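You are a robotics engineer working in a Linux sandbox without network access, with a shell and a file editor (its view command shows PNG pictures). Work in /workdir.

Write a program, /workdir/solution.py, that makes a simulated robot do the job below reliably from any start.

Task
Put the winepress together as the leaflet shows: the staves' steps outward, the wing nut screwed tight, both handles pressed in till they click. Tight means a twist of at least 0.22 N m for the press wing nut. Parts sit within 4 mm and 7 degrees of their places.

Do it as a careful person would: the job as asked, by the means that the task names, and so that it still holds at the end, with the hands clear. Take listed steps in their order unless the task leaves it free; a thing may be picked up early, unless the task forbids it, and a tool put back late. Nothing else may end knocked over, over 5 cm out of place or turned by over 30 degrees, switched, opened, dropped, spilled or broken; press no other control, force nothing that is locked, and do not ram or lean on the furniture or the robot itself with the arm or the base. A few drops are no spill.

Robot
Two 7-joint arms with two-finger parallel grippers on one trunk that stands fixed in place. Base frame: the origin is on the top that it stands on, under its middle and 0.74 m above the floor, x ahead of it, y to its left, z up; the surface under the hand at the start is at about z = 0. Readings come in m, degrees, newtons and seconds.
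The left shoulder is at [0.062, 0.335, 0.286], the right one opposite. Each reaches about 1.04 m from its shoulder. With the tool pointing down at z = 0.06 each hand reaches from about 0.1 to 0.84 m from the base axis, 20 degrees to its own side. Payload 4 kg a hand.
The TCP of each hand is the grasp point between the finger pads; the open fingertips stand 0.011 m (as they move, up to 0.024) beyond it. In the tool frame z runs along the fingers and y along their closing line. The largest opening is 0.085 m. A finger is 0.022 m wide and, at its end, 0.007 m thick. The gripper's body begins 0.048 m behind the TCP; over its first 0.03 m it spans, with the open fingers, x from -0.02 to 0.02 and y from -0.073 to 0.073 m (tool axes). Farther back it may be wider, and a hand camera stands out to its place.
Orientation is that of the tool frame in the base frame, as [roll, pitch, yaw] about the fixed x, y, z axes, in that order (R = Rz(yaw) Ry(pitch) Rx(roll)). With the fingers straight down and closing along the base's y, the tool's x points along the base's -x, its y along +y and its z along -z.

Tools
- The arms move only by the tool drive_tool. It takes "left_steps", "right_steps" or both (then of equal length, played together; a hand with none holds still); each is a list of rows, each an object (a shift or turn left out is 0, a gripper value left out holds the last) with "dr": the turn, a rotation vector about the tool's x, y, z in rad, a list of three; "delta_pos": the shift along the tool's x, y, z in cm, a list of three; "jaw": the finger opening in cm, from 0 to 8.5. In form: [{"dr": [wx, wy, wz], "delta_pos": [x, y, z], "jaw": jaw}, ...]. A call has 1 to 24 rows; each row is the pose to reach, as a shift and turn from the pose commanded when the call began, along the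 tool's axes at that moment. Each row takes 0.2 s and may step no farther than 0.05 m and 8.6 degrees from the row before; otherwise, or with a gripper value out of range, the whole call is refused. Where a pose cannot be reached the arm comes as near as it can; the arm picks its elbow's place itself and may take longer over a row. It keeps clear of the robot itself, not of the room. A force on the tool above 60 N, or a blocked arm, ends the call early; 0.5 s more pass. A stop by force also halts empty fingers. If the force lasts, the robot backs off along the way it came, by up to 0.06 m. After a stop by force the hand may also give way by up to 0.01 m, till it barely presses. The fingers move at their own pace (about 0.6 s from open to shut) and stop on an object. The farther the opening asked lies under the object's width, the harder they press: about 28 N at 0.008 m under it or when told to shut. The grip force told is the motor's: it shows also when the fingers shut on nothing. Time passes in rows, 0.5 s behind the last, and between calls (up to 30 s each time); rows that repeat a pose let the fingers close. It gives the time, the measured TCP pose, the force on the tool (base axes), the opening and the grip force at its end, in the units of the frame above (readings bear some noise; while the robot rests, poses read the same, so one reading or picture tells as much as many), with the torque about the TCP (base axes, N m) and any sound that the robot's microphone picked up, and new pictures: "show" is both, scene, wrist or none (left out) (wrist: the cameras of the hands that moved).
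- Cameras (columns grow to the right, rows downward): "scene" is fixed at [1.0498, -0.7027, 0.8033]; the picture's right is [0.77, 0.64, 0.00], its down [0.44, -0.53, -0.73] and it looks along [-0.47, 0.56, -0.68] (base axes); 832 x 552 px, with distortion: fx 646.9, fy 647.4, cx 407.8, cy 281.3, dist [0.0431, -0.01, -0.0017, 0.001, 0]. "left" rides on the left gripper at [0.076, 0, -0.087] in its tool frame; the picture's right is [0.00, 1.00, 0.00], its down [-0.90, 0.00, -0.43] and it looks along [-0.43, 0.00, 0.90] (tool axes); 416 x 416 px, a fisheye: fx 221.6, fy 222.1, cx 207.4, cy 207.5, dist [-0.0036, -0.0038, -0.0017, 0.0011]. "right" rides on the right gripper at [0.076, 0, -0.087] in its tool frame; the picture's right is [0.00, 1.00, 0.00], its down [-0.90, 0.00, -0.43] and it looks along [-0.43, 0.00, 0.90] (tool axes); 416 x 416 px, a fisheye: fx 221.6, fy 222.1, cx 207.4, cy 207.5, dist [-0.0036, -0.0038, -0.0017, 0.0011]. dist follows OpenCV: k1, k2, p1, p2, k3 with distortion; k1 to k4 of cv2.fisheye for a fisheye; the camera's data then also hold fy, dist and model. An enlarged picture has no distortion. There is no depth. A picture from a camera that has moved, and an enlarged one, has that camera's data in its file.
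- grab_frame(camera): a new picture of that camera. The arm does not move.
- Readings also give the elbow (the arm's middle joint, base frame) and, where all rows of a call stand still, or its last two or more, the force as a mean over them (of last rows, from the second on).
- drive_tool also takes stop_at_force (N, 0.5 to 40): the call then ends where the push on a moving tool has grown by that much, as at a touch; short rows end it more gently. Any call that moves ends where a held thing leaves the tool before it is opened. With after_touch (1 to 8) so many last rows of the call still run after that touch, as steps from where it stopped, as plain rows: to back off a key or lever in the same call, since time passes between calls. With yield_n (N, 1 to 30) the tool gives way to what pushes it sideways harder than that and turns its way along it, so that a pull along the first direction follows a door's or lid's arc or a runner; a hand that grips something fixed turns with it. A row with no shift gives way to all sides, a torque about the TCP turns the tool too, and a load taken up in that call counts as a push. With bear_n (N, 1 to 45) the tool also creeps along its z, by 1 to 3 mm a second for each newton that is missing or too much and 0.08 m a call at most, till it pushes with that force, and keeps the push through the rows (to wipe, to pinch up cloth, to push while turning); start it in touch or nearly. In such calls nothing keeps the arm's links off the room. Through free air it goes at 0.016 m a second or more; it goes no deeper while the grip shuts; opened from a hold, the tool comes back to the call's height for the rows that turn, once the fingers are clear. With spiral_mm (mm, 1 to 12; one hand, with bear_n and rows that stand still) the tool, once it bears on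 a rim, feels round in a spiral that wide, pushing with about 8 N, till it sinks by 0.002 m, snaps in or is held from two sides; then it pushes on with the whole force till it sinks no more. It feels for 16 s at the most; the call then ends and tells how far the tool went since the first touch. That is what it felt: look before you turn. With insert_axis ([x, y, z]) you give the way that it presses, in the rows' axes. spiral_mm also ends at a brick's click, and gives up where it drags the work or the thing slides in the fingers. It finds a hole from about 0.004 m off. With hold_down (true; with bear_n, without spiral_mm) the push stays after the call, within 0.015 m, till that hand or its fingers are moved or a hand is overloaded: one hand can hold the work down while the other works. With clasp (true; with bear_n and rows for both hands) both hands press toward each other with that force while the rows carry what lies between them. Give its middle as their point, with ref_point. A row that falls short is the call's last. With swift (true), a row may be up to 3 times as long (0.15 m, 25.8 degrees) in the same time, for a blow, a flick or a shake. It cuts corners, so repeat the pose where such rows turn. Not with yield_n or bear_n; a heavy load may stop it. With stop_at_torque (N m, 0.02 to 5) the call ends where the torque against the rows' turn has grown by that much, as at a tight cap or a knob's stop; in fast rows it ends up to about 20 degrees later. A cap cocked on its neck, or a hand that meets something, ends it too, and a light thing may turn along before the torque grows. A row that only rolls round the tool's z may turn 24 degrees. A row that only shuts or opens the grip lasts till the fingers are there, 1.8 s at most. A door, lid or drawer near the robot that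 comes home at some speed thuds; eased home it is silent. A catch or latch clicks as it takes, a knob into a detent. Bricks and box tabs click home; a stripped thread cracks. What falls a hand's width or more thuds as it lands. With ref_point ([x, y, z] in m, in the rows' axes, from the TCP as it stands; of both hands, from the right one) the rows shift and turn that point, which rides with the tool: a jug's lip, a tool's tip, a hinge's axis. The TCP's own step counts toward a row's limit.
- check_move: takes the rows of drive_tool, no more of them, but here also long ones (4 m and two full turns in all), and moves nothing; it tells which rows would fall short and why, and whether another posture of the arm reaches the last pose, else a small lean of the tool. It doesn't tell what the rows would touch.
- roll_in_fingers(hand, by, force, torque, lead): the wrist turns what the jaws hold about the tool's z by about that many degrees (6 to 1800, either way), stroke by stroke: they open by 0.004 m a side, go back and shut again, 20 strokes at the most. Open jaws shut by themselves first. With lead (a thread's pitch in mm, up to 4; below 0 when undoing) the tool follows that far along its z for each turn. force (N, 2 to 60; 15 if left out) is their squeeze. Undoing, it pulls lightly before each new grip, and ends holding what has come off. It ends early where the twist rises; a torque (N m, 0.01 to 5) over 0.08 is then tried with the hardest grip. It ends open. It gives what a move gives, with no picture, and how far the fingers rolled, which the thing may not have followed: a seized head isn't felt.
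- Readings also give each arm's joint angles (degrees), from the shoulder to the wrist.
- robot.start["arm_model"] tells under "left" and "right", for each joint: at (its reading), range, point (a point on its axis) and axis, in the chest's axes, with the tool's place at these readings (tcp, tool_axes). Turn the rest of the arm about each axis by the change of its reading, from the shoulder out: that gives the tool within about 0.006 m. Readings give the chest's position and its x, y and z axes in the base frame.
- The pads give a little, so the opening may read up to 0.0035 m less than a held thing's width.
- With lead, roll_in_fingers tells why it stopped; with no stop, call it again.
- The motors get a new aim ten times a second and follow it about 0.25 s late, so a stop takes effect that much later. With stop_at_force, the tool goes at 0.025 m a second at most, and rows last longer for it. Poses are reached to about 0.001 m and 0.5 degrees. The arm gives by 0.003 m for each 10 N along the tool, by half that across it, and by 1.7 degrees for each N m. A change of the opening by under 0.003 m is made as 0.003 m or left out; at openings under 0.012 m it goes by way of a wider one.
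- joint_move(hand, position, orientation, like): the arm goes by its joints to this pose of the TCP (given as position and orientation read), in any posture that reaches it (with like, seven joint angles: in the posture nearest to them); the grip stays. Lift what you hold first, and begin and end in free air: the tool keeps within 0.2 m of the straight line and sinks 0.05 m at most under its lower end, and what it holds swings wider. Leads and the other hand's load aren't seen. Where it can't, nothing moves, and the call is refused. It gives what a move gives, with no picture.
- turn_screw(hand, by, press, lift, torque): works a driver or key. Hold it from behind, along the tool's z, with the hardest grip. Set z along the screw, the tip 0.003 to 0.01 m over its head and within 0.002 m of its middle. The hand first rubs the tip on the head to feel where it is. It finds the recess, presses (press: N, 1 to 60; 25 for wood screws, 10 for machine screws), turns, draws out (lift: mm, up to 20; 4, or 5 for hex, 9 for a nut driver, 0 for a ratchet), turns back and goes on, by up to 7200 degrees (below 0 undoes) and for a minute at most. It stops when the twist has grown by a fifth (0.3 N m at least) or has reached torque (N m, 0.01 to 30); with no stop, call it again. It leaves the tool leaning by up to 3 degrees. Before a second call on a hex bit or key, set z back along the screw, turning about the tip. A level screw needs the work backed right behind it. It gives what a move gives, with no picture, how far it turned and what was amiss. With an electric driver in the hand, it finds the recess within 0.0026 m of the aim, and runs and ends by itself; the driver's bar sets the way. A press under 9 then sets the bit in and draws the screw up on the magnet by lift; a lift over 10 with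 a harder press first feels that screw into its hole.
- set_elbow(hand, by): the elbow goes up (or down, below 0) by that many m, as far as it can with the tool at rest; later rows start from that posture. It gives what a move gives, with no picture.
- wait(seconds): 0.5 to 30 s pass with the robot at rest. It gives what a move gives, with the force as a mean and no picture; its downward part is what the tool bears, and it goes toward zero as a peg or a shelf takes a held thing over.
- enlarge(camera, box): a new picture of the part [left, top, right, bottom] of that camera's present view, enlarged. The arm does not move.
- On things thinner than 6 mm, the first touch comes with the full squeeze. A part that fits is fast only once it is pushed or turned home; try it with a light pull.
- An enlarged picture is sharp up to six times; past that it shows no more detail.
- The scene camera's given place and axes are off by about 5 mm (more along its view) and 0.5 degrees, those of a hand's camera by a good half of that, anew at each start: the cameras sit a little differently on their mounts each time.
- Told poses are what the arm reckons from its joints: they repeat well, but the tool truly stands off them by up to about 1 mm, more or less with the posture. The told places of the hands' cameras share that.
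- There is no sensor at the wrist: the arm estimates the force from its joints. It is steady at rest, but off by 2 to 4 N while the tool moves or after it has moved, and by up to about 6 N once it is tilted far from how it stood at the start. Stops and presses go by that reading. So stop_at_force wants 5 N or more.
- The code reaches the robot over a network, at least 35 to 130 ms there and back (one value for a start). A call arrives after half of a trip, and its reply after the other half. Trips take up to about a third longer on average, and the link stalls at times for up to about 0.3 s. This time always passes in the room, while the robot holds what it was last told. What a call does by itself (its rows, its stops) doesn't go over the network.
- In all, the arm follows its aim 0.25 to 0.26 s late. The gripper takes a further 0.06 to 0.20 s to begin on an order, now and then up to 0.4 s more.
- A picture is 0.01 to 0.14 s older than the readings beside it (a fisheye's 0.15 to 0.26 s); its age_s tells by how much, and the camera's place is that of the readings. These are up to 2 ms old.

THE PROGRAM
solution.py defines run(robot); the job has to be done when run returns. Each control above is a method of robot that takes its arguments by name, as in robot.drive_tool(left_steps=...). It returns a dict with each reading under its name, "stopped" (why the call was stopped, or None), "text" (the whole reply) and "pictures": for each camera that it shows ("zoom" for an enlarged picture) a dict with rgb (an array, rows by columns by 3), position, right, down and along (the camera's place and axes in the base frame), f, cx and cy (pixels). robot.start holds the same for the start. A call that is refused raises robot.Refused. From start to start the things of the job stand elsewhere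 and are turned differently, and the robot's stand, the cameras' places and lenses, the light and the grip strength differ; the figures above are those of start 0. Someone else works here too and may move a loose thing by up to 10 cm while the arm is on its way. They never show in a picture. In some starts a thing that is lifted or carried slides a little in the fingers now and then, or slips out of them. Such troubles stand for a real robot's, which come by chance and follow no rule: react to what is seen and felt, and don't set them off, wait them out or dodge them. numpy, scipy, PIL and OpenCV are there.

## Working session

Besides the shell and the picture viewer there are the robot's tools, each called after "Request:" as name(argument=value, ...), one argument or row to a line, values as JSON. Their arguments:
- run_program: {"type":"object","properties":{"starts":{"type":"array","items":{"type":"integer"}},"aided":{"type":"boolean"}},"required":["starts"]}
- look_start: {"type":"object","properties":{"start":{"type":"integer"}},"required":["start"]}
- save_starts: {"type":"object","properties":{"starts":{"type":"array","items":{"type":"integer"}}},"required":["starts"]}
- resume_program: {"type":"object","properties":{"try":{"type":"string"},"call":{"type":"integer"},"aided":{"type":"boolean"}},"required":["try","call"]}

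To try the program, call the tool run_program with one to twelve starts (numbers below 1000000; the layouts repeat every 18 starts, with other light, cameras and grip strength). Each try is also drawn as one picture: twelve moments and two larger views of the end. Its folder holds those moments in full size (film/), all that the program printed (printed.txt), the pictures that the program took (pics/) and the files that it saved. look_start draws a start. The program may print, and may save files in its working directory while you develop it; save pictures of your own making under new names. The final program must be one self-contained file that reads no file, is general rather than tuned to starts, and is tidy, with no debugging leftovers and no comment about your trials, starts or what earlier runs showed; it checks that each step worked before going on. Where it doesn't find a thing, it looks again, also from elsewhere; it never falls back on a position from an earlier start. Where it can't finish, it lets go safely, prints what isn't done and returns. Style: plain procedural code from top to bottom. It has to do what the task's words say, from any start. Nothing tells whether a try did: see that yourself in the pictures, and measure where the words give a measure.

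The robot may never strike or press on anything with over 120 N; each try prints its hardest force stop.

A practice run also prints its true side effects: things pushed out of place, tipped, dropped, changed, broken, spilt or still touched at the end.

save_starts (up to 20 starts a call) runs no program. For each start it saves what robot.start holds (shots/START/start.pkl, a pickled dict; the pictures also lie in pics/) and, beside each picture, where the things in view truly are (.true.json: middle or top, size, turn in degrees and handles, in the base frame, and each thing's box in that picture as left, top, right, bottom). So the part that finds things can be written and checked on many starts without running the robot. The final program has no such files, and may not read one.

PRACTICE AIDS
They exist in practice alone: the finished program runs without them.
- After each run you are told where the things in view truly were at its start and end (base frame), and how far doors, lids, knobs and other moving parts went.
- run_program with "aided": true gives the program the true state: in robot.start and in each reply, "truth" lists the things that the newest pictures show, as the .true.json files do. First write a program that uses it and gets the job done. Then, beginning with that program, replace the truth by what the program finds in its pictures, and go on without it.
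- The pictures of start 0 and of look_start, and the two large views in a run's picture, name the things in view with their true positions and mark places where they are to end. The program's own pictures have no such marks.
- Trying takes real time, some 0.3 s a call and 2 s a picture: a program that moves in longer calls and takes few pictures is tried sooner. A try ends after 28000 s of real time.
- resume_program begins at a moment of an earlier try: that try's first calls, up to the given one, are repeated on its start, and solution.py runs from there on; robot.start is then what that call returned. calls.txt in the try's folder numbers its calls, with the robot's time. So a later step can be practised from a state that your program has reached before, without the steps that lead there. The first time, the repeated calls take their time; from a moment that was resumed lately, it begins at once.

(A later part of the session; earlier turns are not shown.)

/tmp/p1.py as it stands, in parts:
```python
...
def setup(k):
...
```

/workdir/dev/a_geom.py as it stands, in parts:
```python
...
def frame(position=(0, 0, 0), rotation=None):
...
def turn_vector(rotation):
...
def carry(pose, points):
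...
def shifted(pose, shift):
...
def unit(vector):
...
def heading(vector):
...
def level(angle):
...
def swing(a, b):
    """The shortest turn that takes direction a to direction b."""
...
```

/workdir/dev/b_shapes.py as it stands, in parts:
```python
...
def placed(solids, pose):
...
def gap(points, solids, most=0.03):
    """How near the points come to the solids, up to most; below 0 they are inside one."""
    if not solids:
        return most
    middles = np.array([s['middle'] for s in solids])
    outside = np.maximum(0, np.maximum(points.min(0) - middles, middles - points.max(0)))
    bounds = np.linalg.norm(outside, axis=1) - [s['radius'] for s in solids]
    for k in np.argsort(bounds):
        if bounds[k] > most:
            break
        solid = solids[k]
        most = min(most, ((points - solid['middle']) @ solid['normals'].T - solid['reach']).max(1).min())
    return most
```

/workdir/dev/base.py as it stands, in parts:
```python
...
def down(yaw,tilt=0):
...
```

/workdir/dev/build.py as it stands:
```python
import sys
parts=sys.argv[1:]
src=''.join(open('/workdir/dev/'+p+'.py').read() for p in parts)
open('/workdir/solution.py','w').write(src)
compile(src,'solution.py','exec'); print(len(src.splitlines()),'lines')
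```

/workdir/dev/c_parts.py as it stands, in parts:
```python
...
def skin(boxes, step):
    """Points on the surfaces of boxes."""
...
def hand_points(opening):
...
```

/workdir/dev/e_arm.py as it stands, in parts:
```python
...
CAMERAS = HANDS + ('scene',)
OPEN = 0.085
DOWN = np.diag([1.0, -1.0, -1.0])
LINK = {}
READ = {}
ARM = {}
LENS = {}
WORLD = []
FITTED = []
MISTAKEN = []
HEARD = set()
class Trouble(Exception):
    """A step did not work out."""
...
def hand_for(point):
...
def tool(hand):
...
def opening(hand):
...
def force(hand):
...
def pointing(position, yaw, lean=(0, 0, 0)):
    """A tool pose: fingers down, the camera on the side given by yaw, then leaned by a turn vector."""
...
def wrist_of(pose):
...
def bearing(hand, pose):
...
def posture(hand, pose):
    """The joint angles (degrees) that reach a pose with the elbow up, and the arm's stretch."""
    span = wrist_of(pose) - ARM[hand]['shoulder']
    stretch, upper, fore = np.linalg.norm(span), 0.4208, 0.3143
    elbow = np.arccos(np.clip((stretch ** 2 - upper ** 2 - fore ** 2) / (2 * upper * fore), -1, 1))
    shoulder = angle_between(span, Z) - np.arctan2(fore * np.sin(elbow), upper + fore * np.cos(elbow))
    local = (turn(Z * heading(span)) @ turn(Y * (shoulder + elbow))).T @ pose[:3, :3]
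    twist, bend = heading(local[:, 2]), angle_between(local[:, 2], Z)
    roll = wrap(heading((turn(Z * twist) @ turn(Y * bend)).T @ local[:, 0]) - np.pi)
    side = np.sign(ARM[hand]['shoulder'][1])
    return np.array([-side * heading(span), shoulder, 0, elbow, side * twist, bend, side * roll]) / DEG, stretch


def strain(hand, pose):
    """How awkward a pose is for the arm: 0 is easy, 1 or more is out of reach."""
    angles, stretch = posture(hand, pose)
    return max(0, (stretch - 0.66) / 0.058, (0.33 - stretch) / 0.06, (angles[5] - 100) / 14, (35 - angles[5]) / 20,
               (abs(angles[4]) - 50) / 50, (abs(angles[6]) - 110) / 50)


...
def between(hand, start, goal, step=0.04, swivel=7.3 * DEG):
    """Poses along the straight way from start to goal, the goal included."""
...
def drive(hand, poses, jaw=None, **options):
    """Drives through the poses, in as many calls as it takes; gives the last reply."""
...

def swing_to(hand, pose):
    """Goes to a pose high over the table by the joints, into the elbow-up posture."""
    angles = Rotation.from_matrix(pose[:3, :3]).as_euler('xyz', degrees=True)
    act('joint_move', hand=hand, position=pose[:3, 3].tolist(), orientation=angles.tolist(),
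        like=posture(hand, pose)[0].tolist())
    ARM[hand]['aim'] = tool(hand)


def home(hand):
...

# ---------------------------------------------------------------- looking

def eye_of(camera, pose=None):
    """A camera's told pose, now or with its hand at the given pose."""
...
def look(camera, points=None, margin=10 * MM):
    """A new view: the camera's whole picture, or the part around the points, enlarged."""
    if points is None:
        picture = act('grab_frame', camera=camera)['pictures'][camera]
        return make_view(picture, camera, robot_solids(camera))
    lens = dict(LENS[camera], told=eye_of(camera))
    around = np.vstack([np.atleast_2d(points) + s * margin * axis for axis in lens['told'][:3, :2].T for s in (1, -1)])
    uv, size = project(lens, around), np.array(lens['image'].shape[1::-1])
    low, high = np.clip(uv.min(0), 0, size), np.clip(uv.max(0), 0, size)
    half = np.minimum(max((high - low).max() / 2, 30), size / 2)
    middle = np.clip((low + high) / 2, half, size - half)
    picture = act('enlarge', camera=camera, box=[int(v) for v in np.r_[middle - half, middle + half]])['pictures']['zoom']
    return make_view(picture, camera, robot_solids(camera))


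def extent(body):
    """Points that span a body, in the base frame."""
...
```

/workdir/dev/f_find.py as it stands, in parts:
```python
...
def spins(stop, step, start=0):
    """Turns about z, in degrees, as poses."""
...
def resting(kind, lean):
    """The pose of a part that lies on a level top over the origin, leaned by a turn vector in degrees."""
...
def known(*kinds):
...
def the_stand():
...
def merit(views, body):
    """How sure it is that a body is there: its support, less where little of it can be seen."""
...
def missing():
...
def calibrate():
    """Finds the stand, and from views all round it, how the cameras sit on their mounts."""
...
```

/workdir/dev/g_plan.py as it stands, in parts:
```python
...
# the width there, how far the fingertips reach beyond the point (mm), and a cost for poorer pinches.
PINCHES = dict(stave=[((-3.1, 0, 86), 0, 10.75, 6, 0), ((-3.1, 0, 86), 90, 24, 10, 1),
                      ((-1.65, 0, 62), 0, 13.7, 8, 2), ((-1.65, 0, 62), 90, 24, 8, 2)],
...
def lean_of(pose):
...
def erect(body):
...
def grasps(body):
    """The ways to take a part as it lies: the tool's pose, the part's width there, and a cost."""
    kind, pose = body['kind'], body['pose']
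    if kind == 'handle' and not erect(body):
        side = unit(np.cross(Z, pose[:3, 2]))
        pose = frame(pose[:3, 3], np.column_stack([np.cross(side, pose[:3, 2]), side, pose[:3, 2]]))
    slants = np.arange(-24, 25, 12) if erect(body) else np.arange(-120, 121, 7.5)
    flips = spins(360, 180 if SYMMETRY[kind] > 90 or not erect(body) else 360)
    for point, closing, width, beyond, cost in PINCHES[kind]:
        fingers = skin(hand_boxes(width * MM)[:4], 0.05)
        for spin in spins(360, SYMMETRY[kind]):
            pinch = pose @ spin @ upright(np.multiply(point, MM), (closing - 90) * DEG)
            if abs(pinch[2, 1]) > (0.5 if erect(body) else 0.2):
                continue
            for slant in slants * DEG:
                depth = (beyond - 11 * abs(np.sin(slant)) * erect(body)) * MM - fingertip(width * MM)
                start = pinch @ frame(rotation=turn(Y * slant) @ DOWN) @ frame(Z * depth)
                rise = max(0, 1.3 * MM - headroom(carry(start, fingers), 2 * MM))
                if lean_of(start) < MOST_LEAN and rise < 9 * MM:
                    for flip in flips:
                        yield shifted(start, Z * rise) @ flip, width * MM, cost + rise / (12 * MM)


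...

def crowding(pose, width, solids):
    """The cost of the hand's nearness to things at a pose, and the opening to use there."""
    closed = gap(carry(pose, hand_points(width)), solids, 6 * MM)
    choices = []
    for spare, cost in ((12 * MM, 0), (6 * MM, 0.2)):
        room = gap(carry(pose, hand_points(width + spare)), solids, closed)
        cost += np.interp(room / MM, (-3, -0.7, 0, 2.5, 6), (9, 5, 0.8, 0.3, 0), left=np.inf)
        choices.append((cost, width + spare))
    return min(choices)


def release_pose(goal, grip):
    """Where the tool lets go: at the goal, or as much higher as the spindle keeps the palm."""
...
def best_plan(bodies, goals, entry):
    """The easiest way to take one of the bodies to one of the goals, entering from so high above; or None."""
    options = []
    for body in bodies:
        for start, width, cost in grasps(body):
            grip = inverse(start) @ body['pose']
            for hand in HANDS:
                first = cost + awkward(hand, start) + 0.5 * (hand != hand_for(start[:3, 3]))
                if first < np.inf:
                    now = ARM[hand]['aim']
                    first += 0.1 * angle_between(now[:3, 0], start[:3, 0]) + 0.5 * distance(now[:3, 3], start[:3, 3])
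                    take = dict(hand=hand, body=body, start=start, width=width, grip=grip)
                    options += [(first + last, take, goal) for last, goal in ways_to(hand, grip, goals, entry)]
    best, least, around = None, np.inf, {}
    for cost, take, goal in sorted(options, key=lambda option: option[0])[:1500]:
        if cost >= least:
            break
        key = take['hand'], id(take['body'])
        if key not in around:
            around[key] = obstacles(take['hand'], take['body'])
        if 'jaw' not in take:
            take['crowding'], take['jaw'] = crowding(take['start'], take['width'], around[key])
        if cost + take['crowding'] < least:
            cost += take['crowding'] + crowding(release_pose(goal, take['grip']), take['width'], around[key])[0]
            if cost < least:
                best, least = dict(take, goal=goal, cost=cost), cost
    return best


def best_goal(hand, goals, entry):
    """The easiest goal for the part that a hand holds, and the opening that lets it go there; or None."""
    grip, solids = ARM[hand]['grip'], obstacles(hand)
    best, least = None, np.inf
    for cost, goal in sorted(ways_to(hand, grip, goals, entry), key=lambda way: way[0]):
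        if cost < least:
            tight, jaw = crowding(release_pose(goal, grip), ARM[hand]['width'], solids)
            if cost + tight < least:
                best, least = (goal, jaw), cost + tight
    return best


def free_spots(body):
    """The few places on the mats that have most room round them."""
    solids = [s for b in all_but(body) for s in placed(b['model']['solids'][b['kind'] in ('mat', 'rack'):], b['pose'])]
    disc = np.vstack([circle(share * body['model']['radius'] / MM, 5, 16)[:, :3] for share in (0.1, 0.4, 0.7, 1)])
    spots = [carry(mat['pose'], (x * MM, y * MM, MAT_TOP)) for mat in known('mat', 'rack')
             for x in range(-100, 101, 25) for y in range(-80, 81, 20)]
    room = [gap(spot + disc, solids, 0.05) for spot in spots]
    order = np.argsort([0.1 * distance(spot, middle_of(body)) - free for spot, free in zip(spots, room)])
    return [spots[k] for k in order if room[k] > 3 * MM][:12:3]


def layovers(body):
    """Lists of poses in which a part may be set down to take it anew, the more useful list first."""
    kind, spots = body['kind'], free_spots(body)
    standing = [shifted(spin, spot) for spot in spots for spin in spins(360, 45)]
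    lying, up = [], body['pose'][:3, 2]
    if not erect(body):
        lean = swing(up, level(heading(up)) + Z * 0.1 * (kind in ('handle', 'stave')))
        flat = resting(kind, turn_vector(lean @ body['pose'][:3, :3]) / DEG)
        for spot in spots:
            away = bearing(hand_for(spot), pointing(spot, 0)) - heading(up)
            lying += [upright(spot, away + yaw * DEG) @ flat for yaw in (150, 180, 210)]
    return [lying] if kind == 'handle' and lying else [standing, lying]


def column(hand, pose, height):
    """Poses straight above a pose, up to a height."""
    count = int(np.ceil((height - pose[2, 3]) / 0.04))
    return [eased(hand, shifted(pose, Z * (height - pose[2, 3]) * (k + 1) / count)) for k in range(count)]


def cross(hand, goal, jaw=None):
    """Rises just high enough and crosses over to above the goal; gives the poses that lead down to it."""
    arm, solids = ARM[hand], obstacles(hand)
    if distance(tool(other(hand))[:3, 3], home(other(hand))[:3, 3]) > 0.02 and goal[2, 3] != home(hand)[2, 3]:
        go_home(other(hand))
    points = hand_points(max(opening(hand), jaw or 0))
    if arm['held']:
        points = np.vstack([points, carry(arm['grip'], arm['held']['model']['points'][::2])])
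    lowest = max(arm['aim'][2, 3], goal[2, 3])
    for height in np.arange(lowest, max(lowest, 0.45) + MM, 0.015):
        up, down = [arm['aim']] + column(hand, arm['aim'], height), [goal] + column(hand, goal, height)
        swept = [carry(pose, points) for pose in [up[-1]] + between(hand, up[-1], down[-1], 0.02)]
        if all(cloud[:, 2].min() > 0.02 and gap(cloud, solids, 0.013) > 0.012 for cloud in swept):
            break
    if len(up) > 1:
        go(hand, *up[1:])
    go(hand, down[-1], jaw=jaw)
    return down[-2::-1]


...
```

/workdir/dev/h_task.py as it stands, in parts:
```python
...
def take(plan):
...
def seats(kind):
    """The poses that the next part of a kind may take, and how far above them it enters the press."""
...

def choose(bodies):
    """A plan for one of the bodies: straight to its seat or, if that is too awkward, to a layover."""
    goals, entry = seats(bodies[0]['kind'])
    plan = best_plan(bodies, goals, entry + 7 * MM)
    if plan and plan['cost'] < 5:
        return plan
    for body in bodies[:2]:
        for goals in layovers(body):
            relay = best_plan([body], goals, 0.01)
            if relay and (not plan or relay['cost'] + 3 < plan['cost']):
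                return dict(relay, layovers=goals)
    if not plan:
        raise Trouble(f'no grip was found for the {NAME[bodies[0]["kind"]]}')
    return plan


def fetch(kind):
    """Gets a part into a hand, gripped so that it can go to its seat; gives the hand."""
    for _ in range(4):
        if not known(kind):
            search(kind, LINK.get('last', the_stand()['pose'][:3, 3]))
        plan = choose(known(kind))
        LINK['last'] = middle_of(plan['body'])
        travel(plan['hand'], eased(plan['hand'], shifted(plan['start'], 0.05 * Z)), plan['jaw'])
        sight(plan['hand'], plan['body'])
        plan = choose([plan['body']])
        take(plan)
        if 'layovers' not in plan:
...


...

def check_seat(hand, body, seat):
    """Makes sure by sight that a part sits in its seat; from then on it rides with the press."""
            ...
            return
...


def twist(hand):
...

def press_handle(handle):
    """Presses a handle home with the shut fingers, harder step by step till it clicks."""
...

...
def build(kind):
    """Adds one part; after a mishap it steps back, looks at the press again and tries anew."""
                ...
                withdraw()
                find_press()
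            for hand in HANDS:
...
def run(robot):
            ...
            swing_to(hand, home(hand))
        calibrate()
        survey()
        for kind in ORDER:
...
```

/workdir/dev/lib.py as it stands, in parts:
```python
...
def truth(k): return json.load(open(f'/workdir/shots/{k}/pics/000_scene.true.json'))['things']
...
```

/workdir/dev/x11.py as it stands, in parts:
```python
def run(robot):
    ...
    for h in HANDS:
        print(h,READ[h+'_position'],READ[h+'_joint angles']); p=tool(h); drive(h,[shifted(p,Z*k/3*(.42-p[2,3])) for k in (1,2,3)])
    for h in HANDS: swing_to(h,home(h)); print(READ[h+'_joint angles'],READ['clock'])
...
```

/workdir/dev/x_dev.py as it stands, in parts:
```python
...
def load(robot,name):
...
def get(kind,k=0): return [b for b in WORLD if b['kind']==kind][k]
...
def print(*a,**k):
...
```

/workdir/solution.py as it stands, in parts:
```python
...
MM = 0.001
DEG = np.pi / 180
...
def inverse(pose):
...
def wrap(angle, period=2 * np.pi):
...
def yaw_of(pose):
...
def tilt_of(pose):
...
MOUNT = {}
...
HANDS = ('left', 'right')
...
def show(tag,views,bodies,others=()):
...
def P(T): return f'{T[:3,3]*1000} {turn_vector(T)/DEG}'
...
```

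```bash
cd /workdir; python3 - <<'E'
s=open('/workdir/dev/g_plan.py').read()
s=s.replace("((-3.1, 0, 86), 90, 24, 10, 1)","((-3.1, 0, 86), 90, 24, 10, 1.4)")
s=s.replace("yield shifted(start, Z * rise) @ flip, width * MM, cost + rise / (12 * MM)","yield shifted(start, Z * rise) @ flip, width * MM, cost + rise / 0.012 + abs(slant) * erect(body)")
s=s.replace("+ 0.5 * (hand != hand_for(start[:3, 3]))","+ (0.4 + 5 * abs(start[1, 3])) * (hand != hand_for(start[:3, 3]))")
s=s.replace('''def crowding(pose, width, solids):
    """The cost of the hand's nearness to things at a pose, and the opening to use there."""
    closed = gap(carry(pose, hand_points(width)), solids, 6 * MM)
''','''def arm_room(hand, pose, solids):
    """How far the arm's two long links stay from the solids with the tool at a pose."""
    shoulder, wrist = ARM[hand]['shoulder'], wrist_of(pose)
    slope = posture(hand, pose)[0][1] * DEG
    elbow = shoulder + UPPER_ARM * (np.sin(slope) * level(bearing(hand, pose)) + np.cos(slope) * Z)
    return gap(np.vstack([np.linspace(elbow, end, 16) for end in (shoulder, wrist)]), solids, 0.1) - 0.065


def crowding(hand, pose, width, solids):
    """The cost of the hand's nearness to things at a pose, and the opening to use there."""
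    closed = gap(carry(pose, hand_points(width)), solids, min(6 * MM, arm_room(hand, pose, solids)))
''')
s=s.replace("crowding(take['start'], take['width'], around[key])","crowding(take['hand'], take['start'], take['width'], around[key])")
s=s.replace("""            cost += take['crowding'] + crowding(release_pose(goal, take['grip']), take['width'], around[key])[0]
""","""            end = release_pose(goal, take['grip'])
            cost += take['crowding'] + crowding(take['hand'], end, take['width'], around[key])[0]
""")
s=s.replace("crowding(release_pose(goal, grip), ARM","crowding(hand, release_pose(goal, grip), ARM")
old=s[s.index("def layovers"):s.index("def column")]
new='''def layovers(body):
    """Lists of poses in which a part may be set down to take it anew: standing, and lying as it is."""
    kind, up, stages = body['kind'], body['pose'][:3, 2], []
    rests = [frame()] * (kind != 'handle')
    if kind == 'handle':
        rests.append(resting(kind, (0, 84, 0)))
    elif not erect(body):
        rests.append(resting(kind, turn_vector(swing(up, level(heading(up))) @ body['pose'][:3, :3]) / DEG))
    spots = free_spots(body)
    for rest in rests:
        stages.append([shifted(spin, spot) @ rest for spot in spots for spin in spins(360, 40)])
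    return stages


'''
s=s.replace(old,new)
s=s.replace("if room[k] > 3 * MM][:12:3]","if room[k] > 3 * MM][:12:4]")
s=s.replace("""        swept = [carry(pose, points) for pose in [up[-1]] + between(hand, up[-1], down[-1], 0.02)]
        if all(cloud[:, 2].min() > 0.02 and gap(cloud, solids, 0.013) > 0.012 for cloud in swept):
""","""        swept = [(pose, carry(pose, points)) for pose in [up[-1]] + between(hand, up[-1], down[-1], 0.02)]
        if all(cloud[:, 2].min() > 0.02 and gap(cloud, solids, 0.013) > 0.012 and arm_room(hand, pose, solids) > 0
               for pose, cloud in swept):
""")
open('/workdir/dev/g_plan.py','w').write(s)
s=open('/workdir/dev/e_arm.py').read()
s=s.replace("stretch, upper, fore = np.linalg.norm(span), 0.4208, 0.3143","stretch, upper, fore = np.linalg.norm(span), UPPER_ARM, FOREARM")
s=s.replace("OPEN = 0.085\n","UPPER_ARM, FOREARM = 0.4208, 0.3143\n")
s=s.replace("(0.33 - stretch) / 0.06","(0.31 - stretch) / 0.06").replace("(35 - angles[5]) / 20","(28 - angles[5]) / 20")
open('/workdir/dev/e_arm.py','w').write(s)
s=open('/workdir/dev/h_task.py').read()
old=s[s.index("def choose"):s.index("def fetch")]
new='''def cost_from(body, pose, goals, entry):
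    """What it would cost to take a body to one of the goals if it lay at this pose."""
    now, body['pose'] = body['pose'], pose
    plan = best_plan([body], goals, entry)
    body['pose'] = now
    return plan['cost'] if plan else np.inf


def choose(bodies):
    """A plan for one of the bodies: straight to its seat or, if that is too awkward, to a layover."""
    kind = bodies[0]['kind']
    seat_poses, entry = seats(kind)
    plan = best_plan(bodies, seat_poses, entry + 7 * MM)
    for body in bodies[:2]:
        goals, height, onward = seat_poses, entry + 7 * MM, 0
        for poses in layovers(body) if not plan or plan['cost'] > 4 else ():
            costs = np.array([cost_from(body, pose, goals, height) for pose in poses] + [np.inf])
            goals = [pose for pose, cost in zip(poses, costs) if cost < costs.min() + 0.7]
            height, onward = 0.01, onward + costs.min() + 0.7
            relay = best_plan([body], goals, height)
            if relay and (not plan or relay['cost'] + onward < plan['cost']):
                plan = dict(relay, layovers=goals, cost=relay['cost'] + onward)
    if not plan:
        raise Trouble(f'no grip was found for the {NAME[kind]}')
    return plan


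'''
s=s.replace(old,new)
open('/workdir/dev/h_task.py','w').write(s)
E
(python3 /tmp/p1.py 0 1 2 3 4 5 6 7 > /tmp/o1 &  python3 /tmp/p1.py 8 9 10 11 13 14 16 17 > /tmp/o2; wait); cat /tmp/o1 /tmp/o2 | sed -E 's/( r1\.[3-5])+ / .. /'
```

```text
0 .. wi:l1.0 na:l0.7 pl:r0.3 bl:r0.2 bl:r0.3 co:r0.8 nu:l0.5 ha:l2.8/L39,45 ha:r4.0/L29,52 6
1 .. wi:l0.7 na:l0.4 pl:r0.3 bl:r0.2 bl:r1.1/L4,12 co:r0.7 nu:l0.5 ha:l3.1/L30,52 ha:l3.1/L39,45/c0.6 6
2 .. wi:l0.9 na:l0.6 pl:r0.4 bl:r0.3 bl:r0.5/L13,0 co:r1.9/L12,12 nu:l0.3 ha:l0.2 ha:l0.3 9
3 .. wi:l0.8 na:l0.6 pl:r0.3 bl:r0.2 bl:r0.3 co:r1.5/L11,12 nu:l0.5 ha:l4.2/L2,9R ha:l3.2/L54,30 ha:l9.7/L40,45/c6.4 34
4 r2.4/L12,12/w24 l2.9/L12,12 r1.9/L12,12 r2.0/L12,12 r1.6 .. r1.9 wi:l0.9 na:l0.6 pl:r1.2 bl:r0.8 bl:r0.8 co:r1.2 nu:l0.6/L11,0 ha:l0.2 ha:l4.3R/c0.7 ha:l3.2/L54,30 11
5 r1.9 r1.9 .. wi:l0.9 na:l0.7 pl:r0.4 bl:r0.3 bl:r0.3 co:r1.0 nu:l0.6 ha:l3.1/L39,45 ha:l3.6/L40,45 5
6 .. wi:l1.0 na:l0.7 pl:r0.3 bl:r0.2 bl:r0.3 co:r0.8 nu:l0.5 ha:l3.3/L30,52 ha:l3.6R ha:l3.0/L32,52 10
7 .. wi:l0.9 na:l0.9 pl:r0.5 bl:r0.5 bl:r0.5 co:r1.5/L12,12 nu:l0.5/L7,0 ha:l2.6/L54,30 ha:l3.9/L7,6R ha:l2.8/L54,30 14
8 r1.8 r1.7 .. wi:l0.7 na:l0.8 pl:r0.3 bl:r0.3 bl:r0.3 co:r0.8 nu:l0.4 ha:l3.9/L29,52 ha:l4.5/L2,6R ha:l3.2/L31,52 12
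9 .. wi:l0.9 na:l0.6 pl:r0.3 bl:r0.3 bl:r1.2/L6,12 co:r0.8 nu:l0.5/L11,0 ha:l0.2 ha:l3.6R ha:l2.8/L46,37 15
10 l3.6/L24,24 l4.4/L24,24 l4.4/L24,24 no grip was found for the stave 10
11 .. wi:l0.6 na:l0.3 pl:r0.3 bl:r0.3 bl:r0.3 co:r0.9 nu:l0.5 ha:l2.6/L54,30 ha:l4.3R ha:l2.8/L54,30 12
13 r1.6 r1.6 .. wi:l0.7 na:l0.7 pl:r0.3 bl:r0.2 bl:r0.2 co:r0.9 nu:l1.4/L23,12 ha:l0.4 ha:l2.7/L32,52 6
14 .. wi:l0.7 na:l0.6 pl:r0.3 bl:r0.3 bl:r0.3 co:r1.2 nu:l0.6/L7,0 ha:l2.7/L39,45 ha:l4.1R ha:l2.7/L46,38 13
16 r2.0 r1.9 .. r1.6 wi:l0.9 na:l0.6 pl:r0.4 bl:r0.3 bl:r0.3 co:r0.8 nu:l0.6/L9,0 ha:l2.5/L53,30 ha:l3.0/L47,38 5
17 r1.8 r1.8 .. wi:l0.9 na:l0.7 pl:r0.3 bl:r0.3 bl:r0.2 co:r1.7/L12,12 nu:l0.4 ha:l3.0/L53,30 ha:l4.1/L55,30/c0.9 12
```

```bash
cd /workdir; cat > /tmp/p3.py <<'E'
exec(open('/tmp/p1.py').read().split("if __name__")[0])
for k in (10,5,13,9,14,4,0):
    setup(k); st=the_stand(); lf=known('leaflet')[0]; S=placed(lf['model']['solids'][:1],lf['pose']); pts=skin(S,.004); o=[]
    for h in HANDS:
        sh=ARM[h]['shoulder']; u=unit((st['pose'][:3,3]-sh)*(1,1,0))
        for p in (pointing(st['pose'][:3,3]+u*.052+Z*.141,0),pointing(st['pose'][:3,3]+Z*.115,0)):
            a=posture(h,p)[0][1]*DEG; el=sh+UPPER_ARM*(np.sin(a)*level(bearing(h,p))+np.cos(a)*Z)
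            L=np.linspace(sh,el,60); o.append((h[0],round(a/DEG),round(np.linalg.norm(L[:,None]-pts[None],axis=2).min()*1000),round(gap(L,S,1)*1000)))
    print(k,o)
print(ARM['right']['shoulder'])
s=pickle.load(open('/workdir/shots/10/start.pkl','rb')); print(np.array(s['arm_model']['right']['point'])); print([ (t['name'],t['centre'],t.get('size')) for t in truth(10) if 'stave' not in t['name']])
E
python3 /tmp/p3.py; python3 - <<'E'
import cv2
ims=[cv2.imread(f'/workdir/shots/{k}/pics/000_scene.png') for k in (10,13)]
import numpy as np
cv2.imwrite('/workdir/pics/a.png',np.hstack([ims[0][:400,:560],ims[1][:400,272:]]))
E
```

```text
10 [('l', 64, 145, 90), ('l', 55, 167, 110), ('r', 54, 76, 61), ('r', 48, 82, 61)]
5 [('l', 64, 154, 100), ('l', 55, 173, 107), ('r', 58, 86, 79), ('r', 51, 96, 79)]
13 [('l', 75, 119, 73), ('l', 59, 172, 122), ('r', 56, 105, 94), ('r', 49, 114, 95)]
9 [('l', 58, 159, 119), ('l', 51, 181, 133), ('r', 45, 129, 103), ('r', 41, 135, 103)]
14 [('l', 43, 135, 106), ('l', 39, 139, 106), ('r', 51, 197, 139), ('r', 46, 213, 150)]
4 [('l', 51, 128, 96), ('l', 45, 137, 97), ('r', 68, 112, 95), ('r', 57, 148, 120)]
0 [('l', 61, 130, 107), ('l', 53, 154, 118), ('r', 45, 146, 109), ('r', 40, 154, 110)]
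[ 0.07 -0.33  0.29]
[[ 0.06 -0.33 -0.13]
 [ 0.06 -0.33  0.  ]
 [ 0.13 -0.43  0.17]
 [ 0.19 -0.53  0.35]
 [ 0.31 -0.36  0.35]
 [ 0.37 -0.28  0.35]
 [ 0.37 -0.28  0.18]]
[('winepress stand', [0.58, -0.033, 0.088], [0.18, 0.197, 0.176]), ('press plate', [0.407, -0.378, 0.031], [0.088, 0.088, 0.045]), ('press block', [0.465, -0.285, 0.021], [0.044, 0.044, 0.025]), ('press block', [0.422, -0.157, 0.019], [0.044, 0.044, 0.025]), ('thrust collar', [0.374, -0.277, 0.013], [0.038, 0.038, 0.009]), ('wide hoop', [0.6, 0.232, 0.015], [0.174, 0.133, 0.014])]
```

View /workdir/pics/a.png

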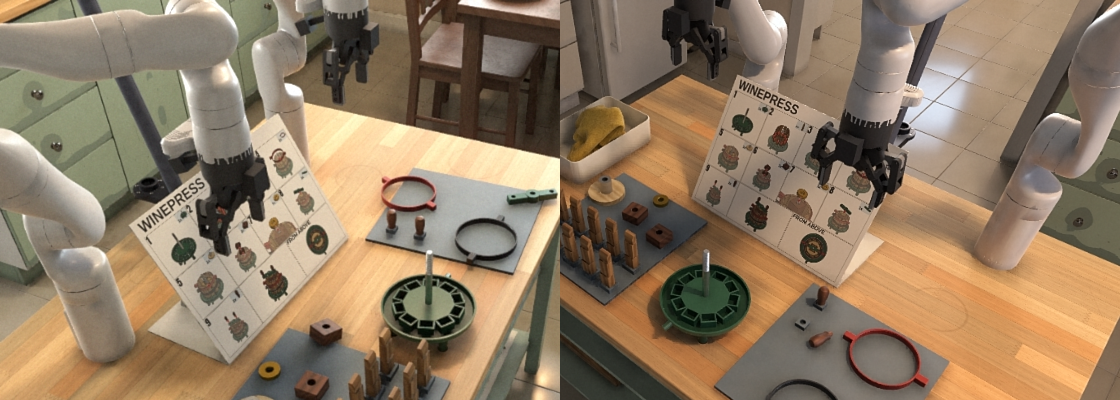

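```bash
cd /workdir; python3 - <<'E'
s=open('/workdir/dev/b_shapes.py').read()
s=s.replace("""        most = min(most, ((points - solid['middle']) @ solid['normals'].T - solid['reach']).max(1).min())
""","""        beyond = (points - solid['middle']) @ solid['normals'].T - solid['reach']
        least = beyond.max(1).min()
        if 0 < least < most and len(solid['reach']) == 6:
            least = np.linalg.norm(np.maximum(beyond, 0), axis=1).min()
        most = min(most, least)
""")
open('/workdir/dev/b_shapes.py','w').write(s)
s=open('/workdir/dev/g_plan.py').read()
s=s.replace("solids, 0.1) - 0.065","solids, 0.1) - 0.06")
open('/workdir/dev/g_plan.py','w').write(s)
E
cat > dev/y_log.py <<'E'

import sys, traceback, copy
T0=time.time()
def _tag(): return f"[{READ.get('clock',0):.0f}s #{CALLS[0]} {time.time()-T0:.0f}r]"
CALLS=[0]; LASTFIT={}
def _wrap(name,after=None,before=None):
    f=globals()[name]
    def g(*a,**k):
        s=before(*a,**k) if before else None
        try: r=f(*a,**k)
        except Trouble as t:
            if after and name in('sight','watch','check_seat','see_nut'): _shots(name+'_bad')
            raise
        if after: after(r,s,*a,**k)
        return r
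    globals()[name]=g
def _act(r,s,control,**k):
    CALLS[0]+=1
    if control in('enlarge','grab_frame'): return
    x=' '.join(l for l in r['text'].splitlines() if not l.startswith(('left','right','chest','clock','truth')))
    if x.strip():
        h='left' if 'left_steps' in k or k.get('hand')=='left' else 'right'
        x=x.replace('the commanded pose is now the measured one','').replace('by the amount asked','')
        print('     ',_tag(),sys._getframe(3).f_code.co_name,h[0],tool(h)[:3,3]*1000,'F',force(h),'Tz',twist(h),'o',opening(h),x[:200])
_wrap('act',_act)
def _fit(r,s,views,bodies,reaches,others=(),**k): LASTFIT.update(views=views,bodies=bodies,others=others)
_wrap('fit',_fit)
def _shots(tag,bodies=None):
    if LASTFIT: show(f"{len(FITTED)}_{tag}",LASTFIT['views'],bodies or LASTFIT['bodies'],[o for o in LASTFIT['others'] if not bodies or not any(o is b for b in bodies)])
def _sup(): return ' '.join(f"{b['kind']}={b['support']:.2f}/{b['shown']}" for b in LASTFIT['bodies'])
def _d(a,b): return f"{(b[:3,3]-a[:3,3])*1000} {turn_vector(b@inverse(a))/DEG}"
def _b(hand,body,*a): return body['pose'].copy(),the_stand()['pose'].copy()
def _sight(r,s,hand,body): print('  sight',_tag(),_d(s[0],body['pose']),'z',round(body['pose'][2,3]*1000,1),'tilt',round(tilt_of(body['pose'])/DEG),f"{merit(LASTFIT['views'],body):.2f}"); _shots('sight',[body])
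_wrap('sight',_sight,_b)
def _watch(r,s,hand,cams,target=None):
    b=ARM[hand]['held']; R=tool(hand)[:3,:3].T
    print('  watch',_tag(),R@(b['pose'][:3,3]-s[0][:3,3])*1000,R@turn_vector(b['pose']@inverse(s[0]))/DEG,'st',(the_stand()['pose']-s[1])[:2,3]*1000,round(wrap(yaw_of(the_stand()['pose'])-yaw_of(s[1]))/DEG,1),_sup()); _shots('watch')
_wrap('watch',_watch,lambda hand,*a:_b(hand,ARM[hand]['held']))
def _seat(r,s,hand,body,seat): print('  seat',_tag(),P(inverse(the_stand()['pose']@seat)@body['pose']),'st',(the_stand()['pose']-s[1])[:2,3]*1000,_sup()); _shots('seat')
_wrap('check_seat',_seat,_b)
def _nut(r,s,hand,nut): print('  nut',_tag(),(nut['pose'][:3,3]-the_stand()['pose'][:3,3])*1000,'slip',round(wrap(yaw_of(nut['pose'])-yaw_of(s[0]),np.pi)/DEG,1),'stand',the_stand()['pose'][:2,3]*1000,round(yaw_of(the_stand()['pose'])/DEG,1),_sup())
_wrap('see_nut',_nut,_b)
_wrap('tighten',lambda r,s,hand,a:print('  tighten',r,twist(hand)))
def _take(plan):
    h=plan['hand']; e=plan['goal']@inverse(plan['grip'])
    print('  take',_tag(),h,plan['start'][:3,3]*1000,f"cost {plan['cost']:.1f} crowd {plan['crowding']:.1f} lean {lean_of(plan['start'])/DEG:.0f},{lean_of(e)/DEG:.0f} w {plan['width']*1000:.0f} jaw {plan['jaw']*1000:.0f}",'RELAY'*('layovers' in plan))
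_wrap('take',None,_take)
_wrap('push_in',lambda r,s,hand,end:print('  push',_tag(),r,(tool(hand)-end)[:3,3]*1000,'F',force(hand),'o',opening(hand),'q',np.round(READ[hand+'_joint angles']).astype(int)))
_wrap('press_handle',lambda r,s,b:print('  pressed',_tag(),HEARD))
def _world(r,s,*a):
    print('world',_tag(),' '.join(f"{b['kind']}({b['pose'][0,3]*1000:.0f},{b['pose'][1,3]*1000:.0f},{b['pose'][2,3]*1000:.0f};{yaw_of(b['pose'])/DEG:.0f},{tilt_of(b['pose'])/DEG:.0f}|{b.get('merit',b.get('support',0)):.2f})" for b in WORLD if b['kind']!='stave' or 'merit' in b),missing())
for n in('survey','search','find_press'): _wrap(n,_world)
def _state():
    strip=lambda b:{k:v for k,v in b.items() if k!='views'}
    W=[strip(b) for b in WORLD]; A={h:dict(ARM[h],held=None if not ARM[h]['held'] else W[[b is ARM[h]['held'] for b in WORLD].index(True)]) for h in HANDS}
    pickle.dump((MOUNT,A,W,{c:dict(v,image=np.zeros(v['image'].shape[:2],'u1')) for c,v in LENS.items()},FITTED,MISTAKEN,CALLS[0]),open(f'state{len(FITTED)}.pkl','wb'))
def _build(kind): print(f'== {len(FITTED)} {kind}',_tag()); _state()
_wrap('build',None,_build)
_run=run
def run(robot):
    try:
        if RESUME:
            m,a,w,l,f,mi,c=pickle.load(open(RESUME,'rb')); LINK['robot']=robot; READ.update(robot.start)
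            MOUNT.update(m); ARM.update(a); WORLD[:]=w; LENS.update(l); FITTED[:]=f; MISTAKEN[:]=mi; CALLS[0]=c
            g=globals(); real=g['build']; skip=[len(f)]
            def b2(kind):
                if skip[0]: skip[0]-=1
                else: real(kind)
            for n in('connect','calibrate','survey','swing_to','rise'): g[n]=lambda *a:None
            g['build']=b2
        _run(robot)
        print('END',_tag(),len(FITTED),'stand',P(the_stand()['pose']))
        for k,p in FITTED: print('   ',k,f'r {np.hypot(*p[:2,3])*1000:.1f} z {p[2,3]*1000:.1f} tilt {tilt_of(p)/DEG:.1f} yaw {yaw_of(p)/DEG:.1f}',end=';')
        v=[look(c,extent(the_stand()),.01) for c in CAMERAS]
        cv2.imwrite('final.jpg',np.hstack([cv2.resize(np.clip(x['image'],0,255).astype('u1')[...,::-1],(416,416)) for x in v]))
    except Exception: print(traceback.format_exc())
RESUME=None
E
python3 - <<'E'
s=open('/workdir/dev/h_task.py').read()
s=s.replace("""        for hand in HANDS:
            drive(hand, [shifted(tool(hand), Z * share * (0.42 - tool(hand)[2, 3])) for share in np.arange(1, 6) / 5])
        for hand in HANDS:
            swing_to(hand, home(hand))
        calibrate()""","""        rise()
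        calibrate()""")
open('/workdir/dev/h_task.py','w').write(s)
s=open('/workdir/dev/e_arm.py').read()
s=s.replace('''

# ---------------------------------------------------------------- looking''','''

def rise():
    """Takes both hands from wherever they start up and over to their homes."""
    for hand in HANDS:
        drive(hand, [shifted(tool(hand), Z * share * (0.42 - tool(hand)[2, 3])) for share in np.arange(1, 6) / 5])
    for hand in HANDS:
        swing_to(hand, home(hand))


# ---------------------------------------------------------------- looking''')
open('/workdir/dev/e_arm.py','w').write(s)
E
cat > dev/mk <<'E'
#!/bin/bash
cd /workdir
if [ "$1" = final ]; then python3 dev/build.py a_geom b_shapes c_parts d_fit e_arm f_find g_plan h_task
else python3 dev/build.py a_geom b_shapes c_parts d_fit e_arm f_find g_plan h_task x_dev y_log
[ -n "$1" ] && echo "RESUME='/workdir/runs/$1.pkl'" >> solution.py; fi
python3 -m pyflakes solution.py 2>/dev/null | head; true
E
chmod +x dev/mk; dev/mk; python3 /tmp/p1.py 10
```

```text
1882 lines
10 r1.5 r1.4 r1.4 r1.4 r1.4 r1.4 r1.4 r1.4 r1.4 r1.5 wi:l0.9 na:l1.0/L12,12 pl:r0.3 bl:r0.3 bl:r0.6/L14,0 co:r1.1 nu:l0.6 ha:l0.2 ha:l1.1/L12,12 8
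```

Request:
run_program(
  starts=[0,2,3,4],
  aided=true,
)

```text
start 0: the program ran to its end; ended at 1193 s after 1173 calls; force stops 0; side effects: none; picture: runs/023_start0/film.png
truly, at the start (base frame, m): winepress stand middle [0.525, -0.076, 0.088], turned -119.0 degrees; oak stave middle [0.685, -0.467, 0.058], turned 0.0 degrees; oak stave middle [0.685, -0.411, 0.058], turned 0.0 degrees; oak stave middle [0.685, -0.355, 0.058], turned 0.0 degrees; oak stave middle [0.685, -0.299, 0.058], turned 0.0 degrees; oak stave middle [0.685, -0.243, 0.058], turned 0.0 degrees; oak stave middle [0.615, -0.467, 0.058], turned 0.0 degrees; oak stave middle [0.615, -0.411, 0.058], turned 0.0 degrees; oak stave middle [0.615, -0.355, 0.058], turned 0.0 degrees; oak stave middle [0.615, -0.299, 0.058], turned 0.0 degrees; oak stave middle [0.615, -0.243, 0.058], turned 0.0 degrees; press plate middle [0.459, -0.47, 0.031], turned -175.0 degrees; press block middle [0.487, -0.382, 0.021], turned 106.0 degrees; press block middle [0.515, -0.257, 0.021], turned 90.0 degrees; thrust collar middle [0.417, -0.289, 0.013], turned 126.0 degrees; wide hoop middle [0.651, 0.173, 0.015], turned 87.0 degrees
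truly, at the end (base frame, m): winepress stand middle [0.525, -0.076, 0.088], turned -119.0 degrees; oak stave middle [0.482, -0.103, 0.086], turned -156.0 degrees; oak stave middle [0.505, -0.128, 0.086], turned -119.0 degrees; oak stave middle [0.495, -0.039, 0.086], turned 133.0 degrees; oak stave middle [0.526, -0.025, 0.086], turned 97.0 degrees; oak stave middle [0.559, -0.032, 0.086], turned 62.0 degrees; oak stave middle [0.478, -0.069, 0.086], turned 168.0 degrees; oak stave middle [0.538, -0.135, 0.086], turned -83.0 degrees; oak stave middle [0.57, -0.121, 0.086], turned -47.0 degrees; oak stave middle [0.586, -0.091, 0.086], turned -12.0 degrees; oak stave middle [0.582, -0.057, 0.086], turned 25.0 degrees; press plate middle [0.531, -0.08, 0.077], turned -139.0 degrees; press block middle [0.532, -0.081, 0.137], turned 150.0 degrees; press block middle [0.531, -0.08, 0.112], turned 151.0 degrees; thrust collar middle [0.532, -0.08, 0.154], turned 64.0 degrees; wide hoop middle [0.532, -0.08, 0.083], turned 61.0 degrees

start 2: the program ran to its end; ended at 295 s after 215 calls; force stops 0; side effects: fp stave2 is still touched; picture: runs/023_start2/film.png
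truly, at the start (base frame, m): winepress stand middle [0.521, 0.005, 0.088], turned -84.0 degrees; oak stave middle [0.585, -0.417, 0.058], turned 0.0 degrees; oak stave middle [0.585, -0.361, 0.058], turned 0.0 degrees; oak stave middle [0.585, -0.305, 0.058], turned 0.0 degrees; oak stave middle [0.585, -0.249, 0.058], turned 0.0 degrees; oak stave middle [0.585, -0.193, 0.058], turned 0.0 degrees; oak stave middle [0.515, -0.417, 0.058], turned 0.0 degrees; oak stave middle [0.515, -0.361, 0.058], turned 0.0 degrees; oak stave middle [0.515, -0.305, 0.058], turned 0.0 degrees; oak stave middle [0.515, -0.249, 0.058], turned 0.0 degrees; oak stave middle [0.515, -0.193, 0.058], turned 0.0 degrees; press plate middle [0.375, -0.387, 0.031], turned 90.0 degrees; press block middle [0.415, -0.285, 0.021], turned 90.0 degrees; press block middle [0.408, -0.147, 0.017], turned -92.0 degrees; thrust collar middle [0.268, -0.276, 0.005], turned -81.0 degrees; wide hoop middle [0.549, 0.231, 0.015], turned 89.0 degrees
truly, at the end (base frame, m): winepress stand middle [0.521, 0.005, 0.088], turned -84.0 degrees; oak stave middle [0.567, -0.392, 0.03], turned 113.0 degrees; oak stave middle [0.612, -0.349, 0.023], turned 177.0 degrees; oak stave middle [0.494, 0.032, 0.342], turned 132.0 degrees; oak stave middle [0.524, 0.061, 0.086], turned 96.0 degrees; oak stave middle [0.558, 0.054, 0.086], turned 61.0 degrees; oak stave middle [0.501, -0.414, 0.059], turned -3.0 degrees; oak stave middle [0.506, -0.359, 0.058], turned -3.0 degrees; oak stave middle [0.567, -0.035, 0.086], turned -48.0 degrees; oak stave middle [0.584, -0.005, 0.086], turned -12.0 degrees; oak stave middle [0.581, 0.029, 0.086], turned 24.0 degrees; press plate middle [0.374, -0.378, 0.031],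 turned 87.0 degrees; press block middle [0.419, -0.28, 0.021], turned 86.0 degrees; press block middle [0.418, -0.139, 0.017], turned -91.0 degrees; thrust collar middle [0.268, -0.276, 0.005], turned -81.0 degrees; wide hoop middle [0.549, 0.231, 0.015], turned 89.0 degrees

start 3: the program ran to its end; ended at 783 s after 537 calls; force stops 0; side effects: fp washer is still touched; picture: runs/023_start3/film.png
truly, at the start (base frame, m): winepress stand middle [0.442, 0.008, 0.088], turned 87.0 degrees; oak stave middle [0.635, -0.417, 0.058], turned 0.0 degrees; oak stave middle [0.635, -0.361, 0.058], turned 0.0 degrees; oak stave middle [0.635, -0.305, 0.058], turned 0.0 degrees; oak stave middle [0.635, -0.249, 0.058], turned 0.0 degrees; oak stave middle [0.635, -0.193, 0.058], turned 0.0 degrees; oak stave middle [0.565, -0.417, 0.058], turned 0.0 degrees; oak stave middle [0.565, -0.361, 0.058], turned 0.0 degrees; oak stave middle [0.565, -0.305, 0.058], turned 0.0 degrees; oak stave middle [0.565, -0.249, 0.058], turned 0.0 degrees; oak stave middle [0.565, -0.193, 0.058], turned 0.0 degrees; press plate middle [0.433, -0.407, 0.031], turned 33.0 degrees; press block middle [0.508, -0.295, 0.021], turned -16.0 degrees; press block middle [0.465, -0.207, 0.021], turned 90.0 degrees; thrust collar middle [0.313, -0.268, 0.005], turned 170.0 degrees; wide hoop middle [0.597, 0.227, 0.015], turned 91.0 degrees
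truly, at the end (base frame, m): winepress stand middle [0.431, 0.039, 0.088], turned 68.0 degrees; oak stave middle [0.376, 0.013, 0.086], turned -148.0 degrees; oak stave middle [0.368, 0.046, 0.086], turned 176.0 degrees; oak stave middle [0.403, -0.008, 0.086], turned -112.0 degrees; oak stave middle [0.437, -0.012, 0.086], turned -76.0 degrees; oak stave middle [0.466, 0.006, 0.086], turned -40.0 degrees; oak stave middle [0.47, 0.072, 0.086], turned 32.0 degrees; oak stave middle [0.381, 0.078, 0.086], turned 140.0 degrees; oak stave middle [0.41, 0.096, 0.086], turned 104.0 degrees; oak stave middle [0.444, 0.094, 0.086], turned 68.0 degrees; oak stave middle [0.479, 0.039, 0.086], turned -3.0 degrees; press plate middle [0.424, 0.043, 0.077], turned 42.0 degrees; press block middle [0.424, 0.043, 0.137], turned -11.0 degrees; press block middle [0.424, 0.042, 0.112], turned 81.0 degrees; thrust collar middle [0.419, 0.037, 0.393], turned -137.0 degrees; wide hoop middle [0.424, 0.042, 0.083], turned 68.0 degrees

start 4: the program ran to its end; ended at 675 s after 494 calls; force stops 0; side effects: none; picture: runs/023_start4/film.png
truly, at the start (base frame, m): winepress stand middle [0.562, 0.081, 0.088], turned -155.0 degrees; oak stave middle [0.685, -0.317, 0.058], turned 0.0 degrees; oak stave middle [0.685, -0.261, 0.058], turned 0.0 degrees; oak stave middle [0.685, -0.205, 0.058], turned 0.0 degrees; oak stave middle [0.685, -0.149, 0.058], turned 0.0 degrees; oak stave middle [0.685, -0.093, 0.058], turned 0.0 degrees; oak stave middle [0.615, -0.317, 0.058], turned 0.0 degrees; oak stave middle [0.615, -0.261, 0.058], turned 0.0 degrees; oak stave middle [0.615, -0.205, 0.058], turned 0.0 degrees; oak stave middle [0.615, -0.149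, 0.058], turned 0.0 degrees; oak stave middle [0.615, -0.093, 0.058], turned 0.0 degrees; press plate middle [0.457, -0.315, 0.031], turned 103.0 degrees; press block middle [0.537, -0.181, 0.021], turned 104.0 degrees; press block middle [0.515, -0.107, 0.021], turned 90.0 degrees; thrust collar middle [0.439, -0.215, 0.013], turned -151.0 degrees; wide hoop middle [0.66, 0.368, 0.015], turned -99.0 degrees
truly, at the end (base frame, m): winepress stand middle [0.562, 0.081, 0.088], turned -155.0 degrees; oak stave middle [0.539, 0.024, 0.086], turned -119.0 degrees; oak stave middle [0.56, 0.128, 0.086], turned 97.0 degrees; oak stave middle [0.529, 0.114, 0.086], turned 133.0 degrees; oak stave middle [0.573, 0.018, 0.086], turned -82.0 degrees; oak stave middle [0.516, 0.05, 0.086], turned -156.0 degrees; oak stave middle [0.617, 0.096, 0.086], turned 25.0 degrees; oak stave middle [0.512, 0.084, 0.086], turned 168.0 degrees; oak stave middle [0.604, 0.032, 0.086], turned -47.0 degrees; oak stave middle [0.593, 0.121, 0.086], turned 61.0 degrees; oak stave middle [0.62, 0.062, 0.086], turned -12.0 degrees; press plate middle [0.566, 0.072, 0.077], turned 128.0 degrees; press block middle [0.567, 0.073, 0.137], turned 115.0 degrees; press block middle [0.566, 0.072, 0.112], turned 115.0 degrees; thrust collar middle [0.566, 0.074, 0.154], turned -2.0 degrees; wide hoop middle [0.566, 0.073, 0.083], turned -155.0 degrees
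```

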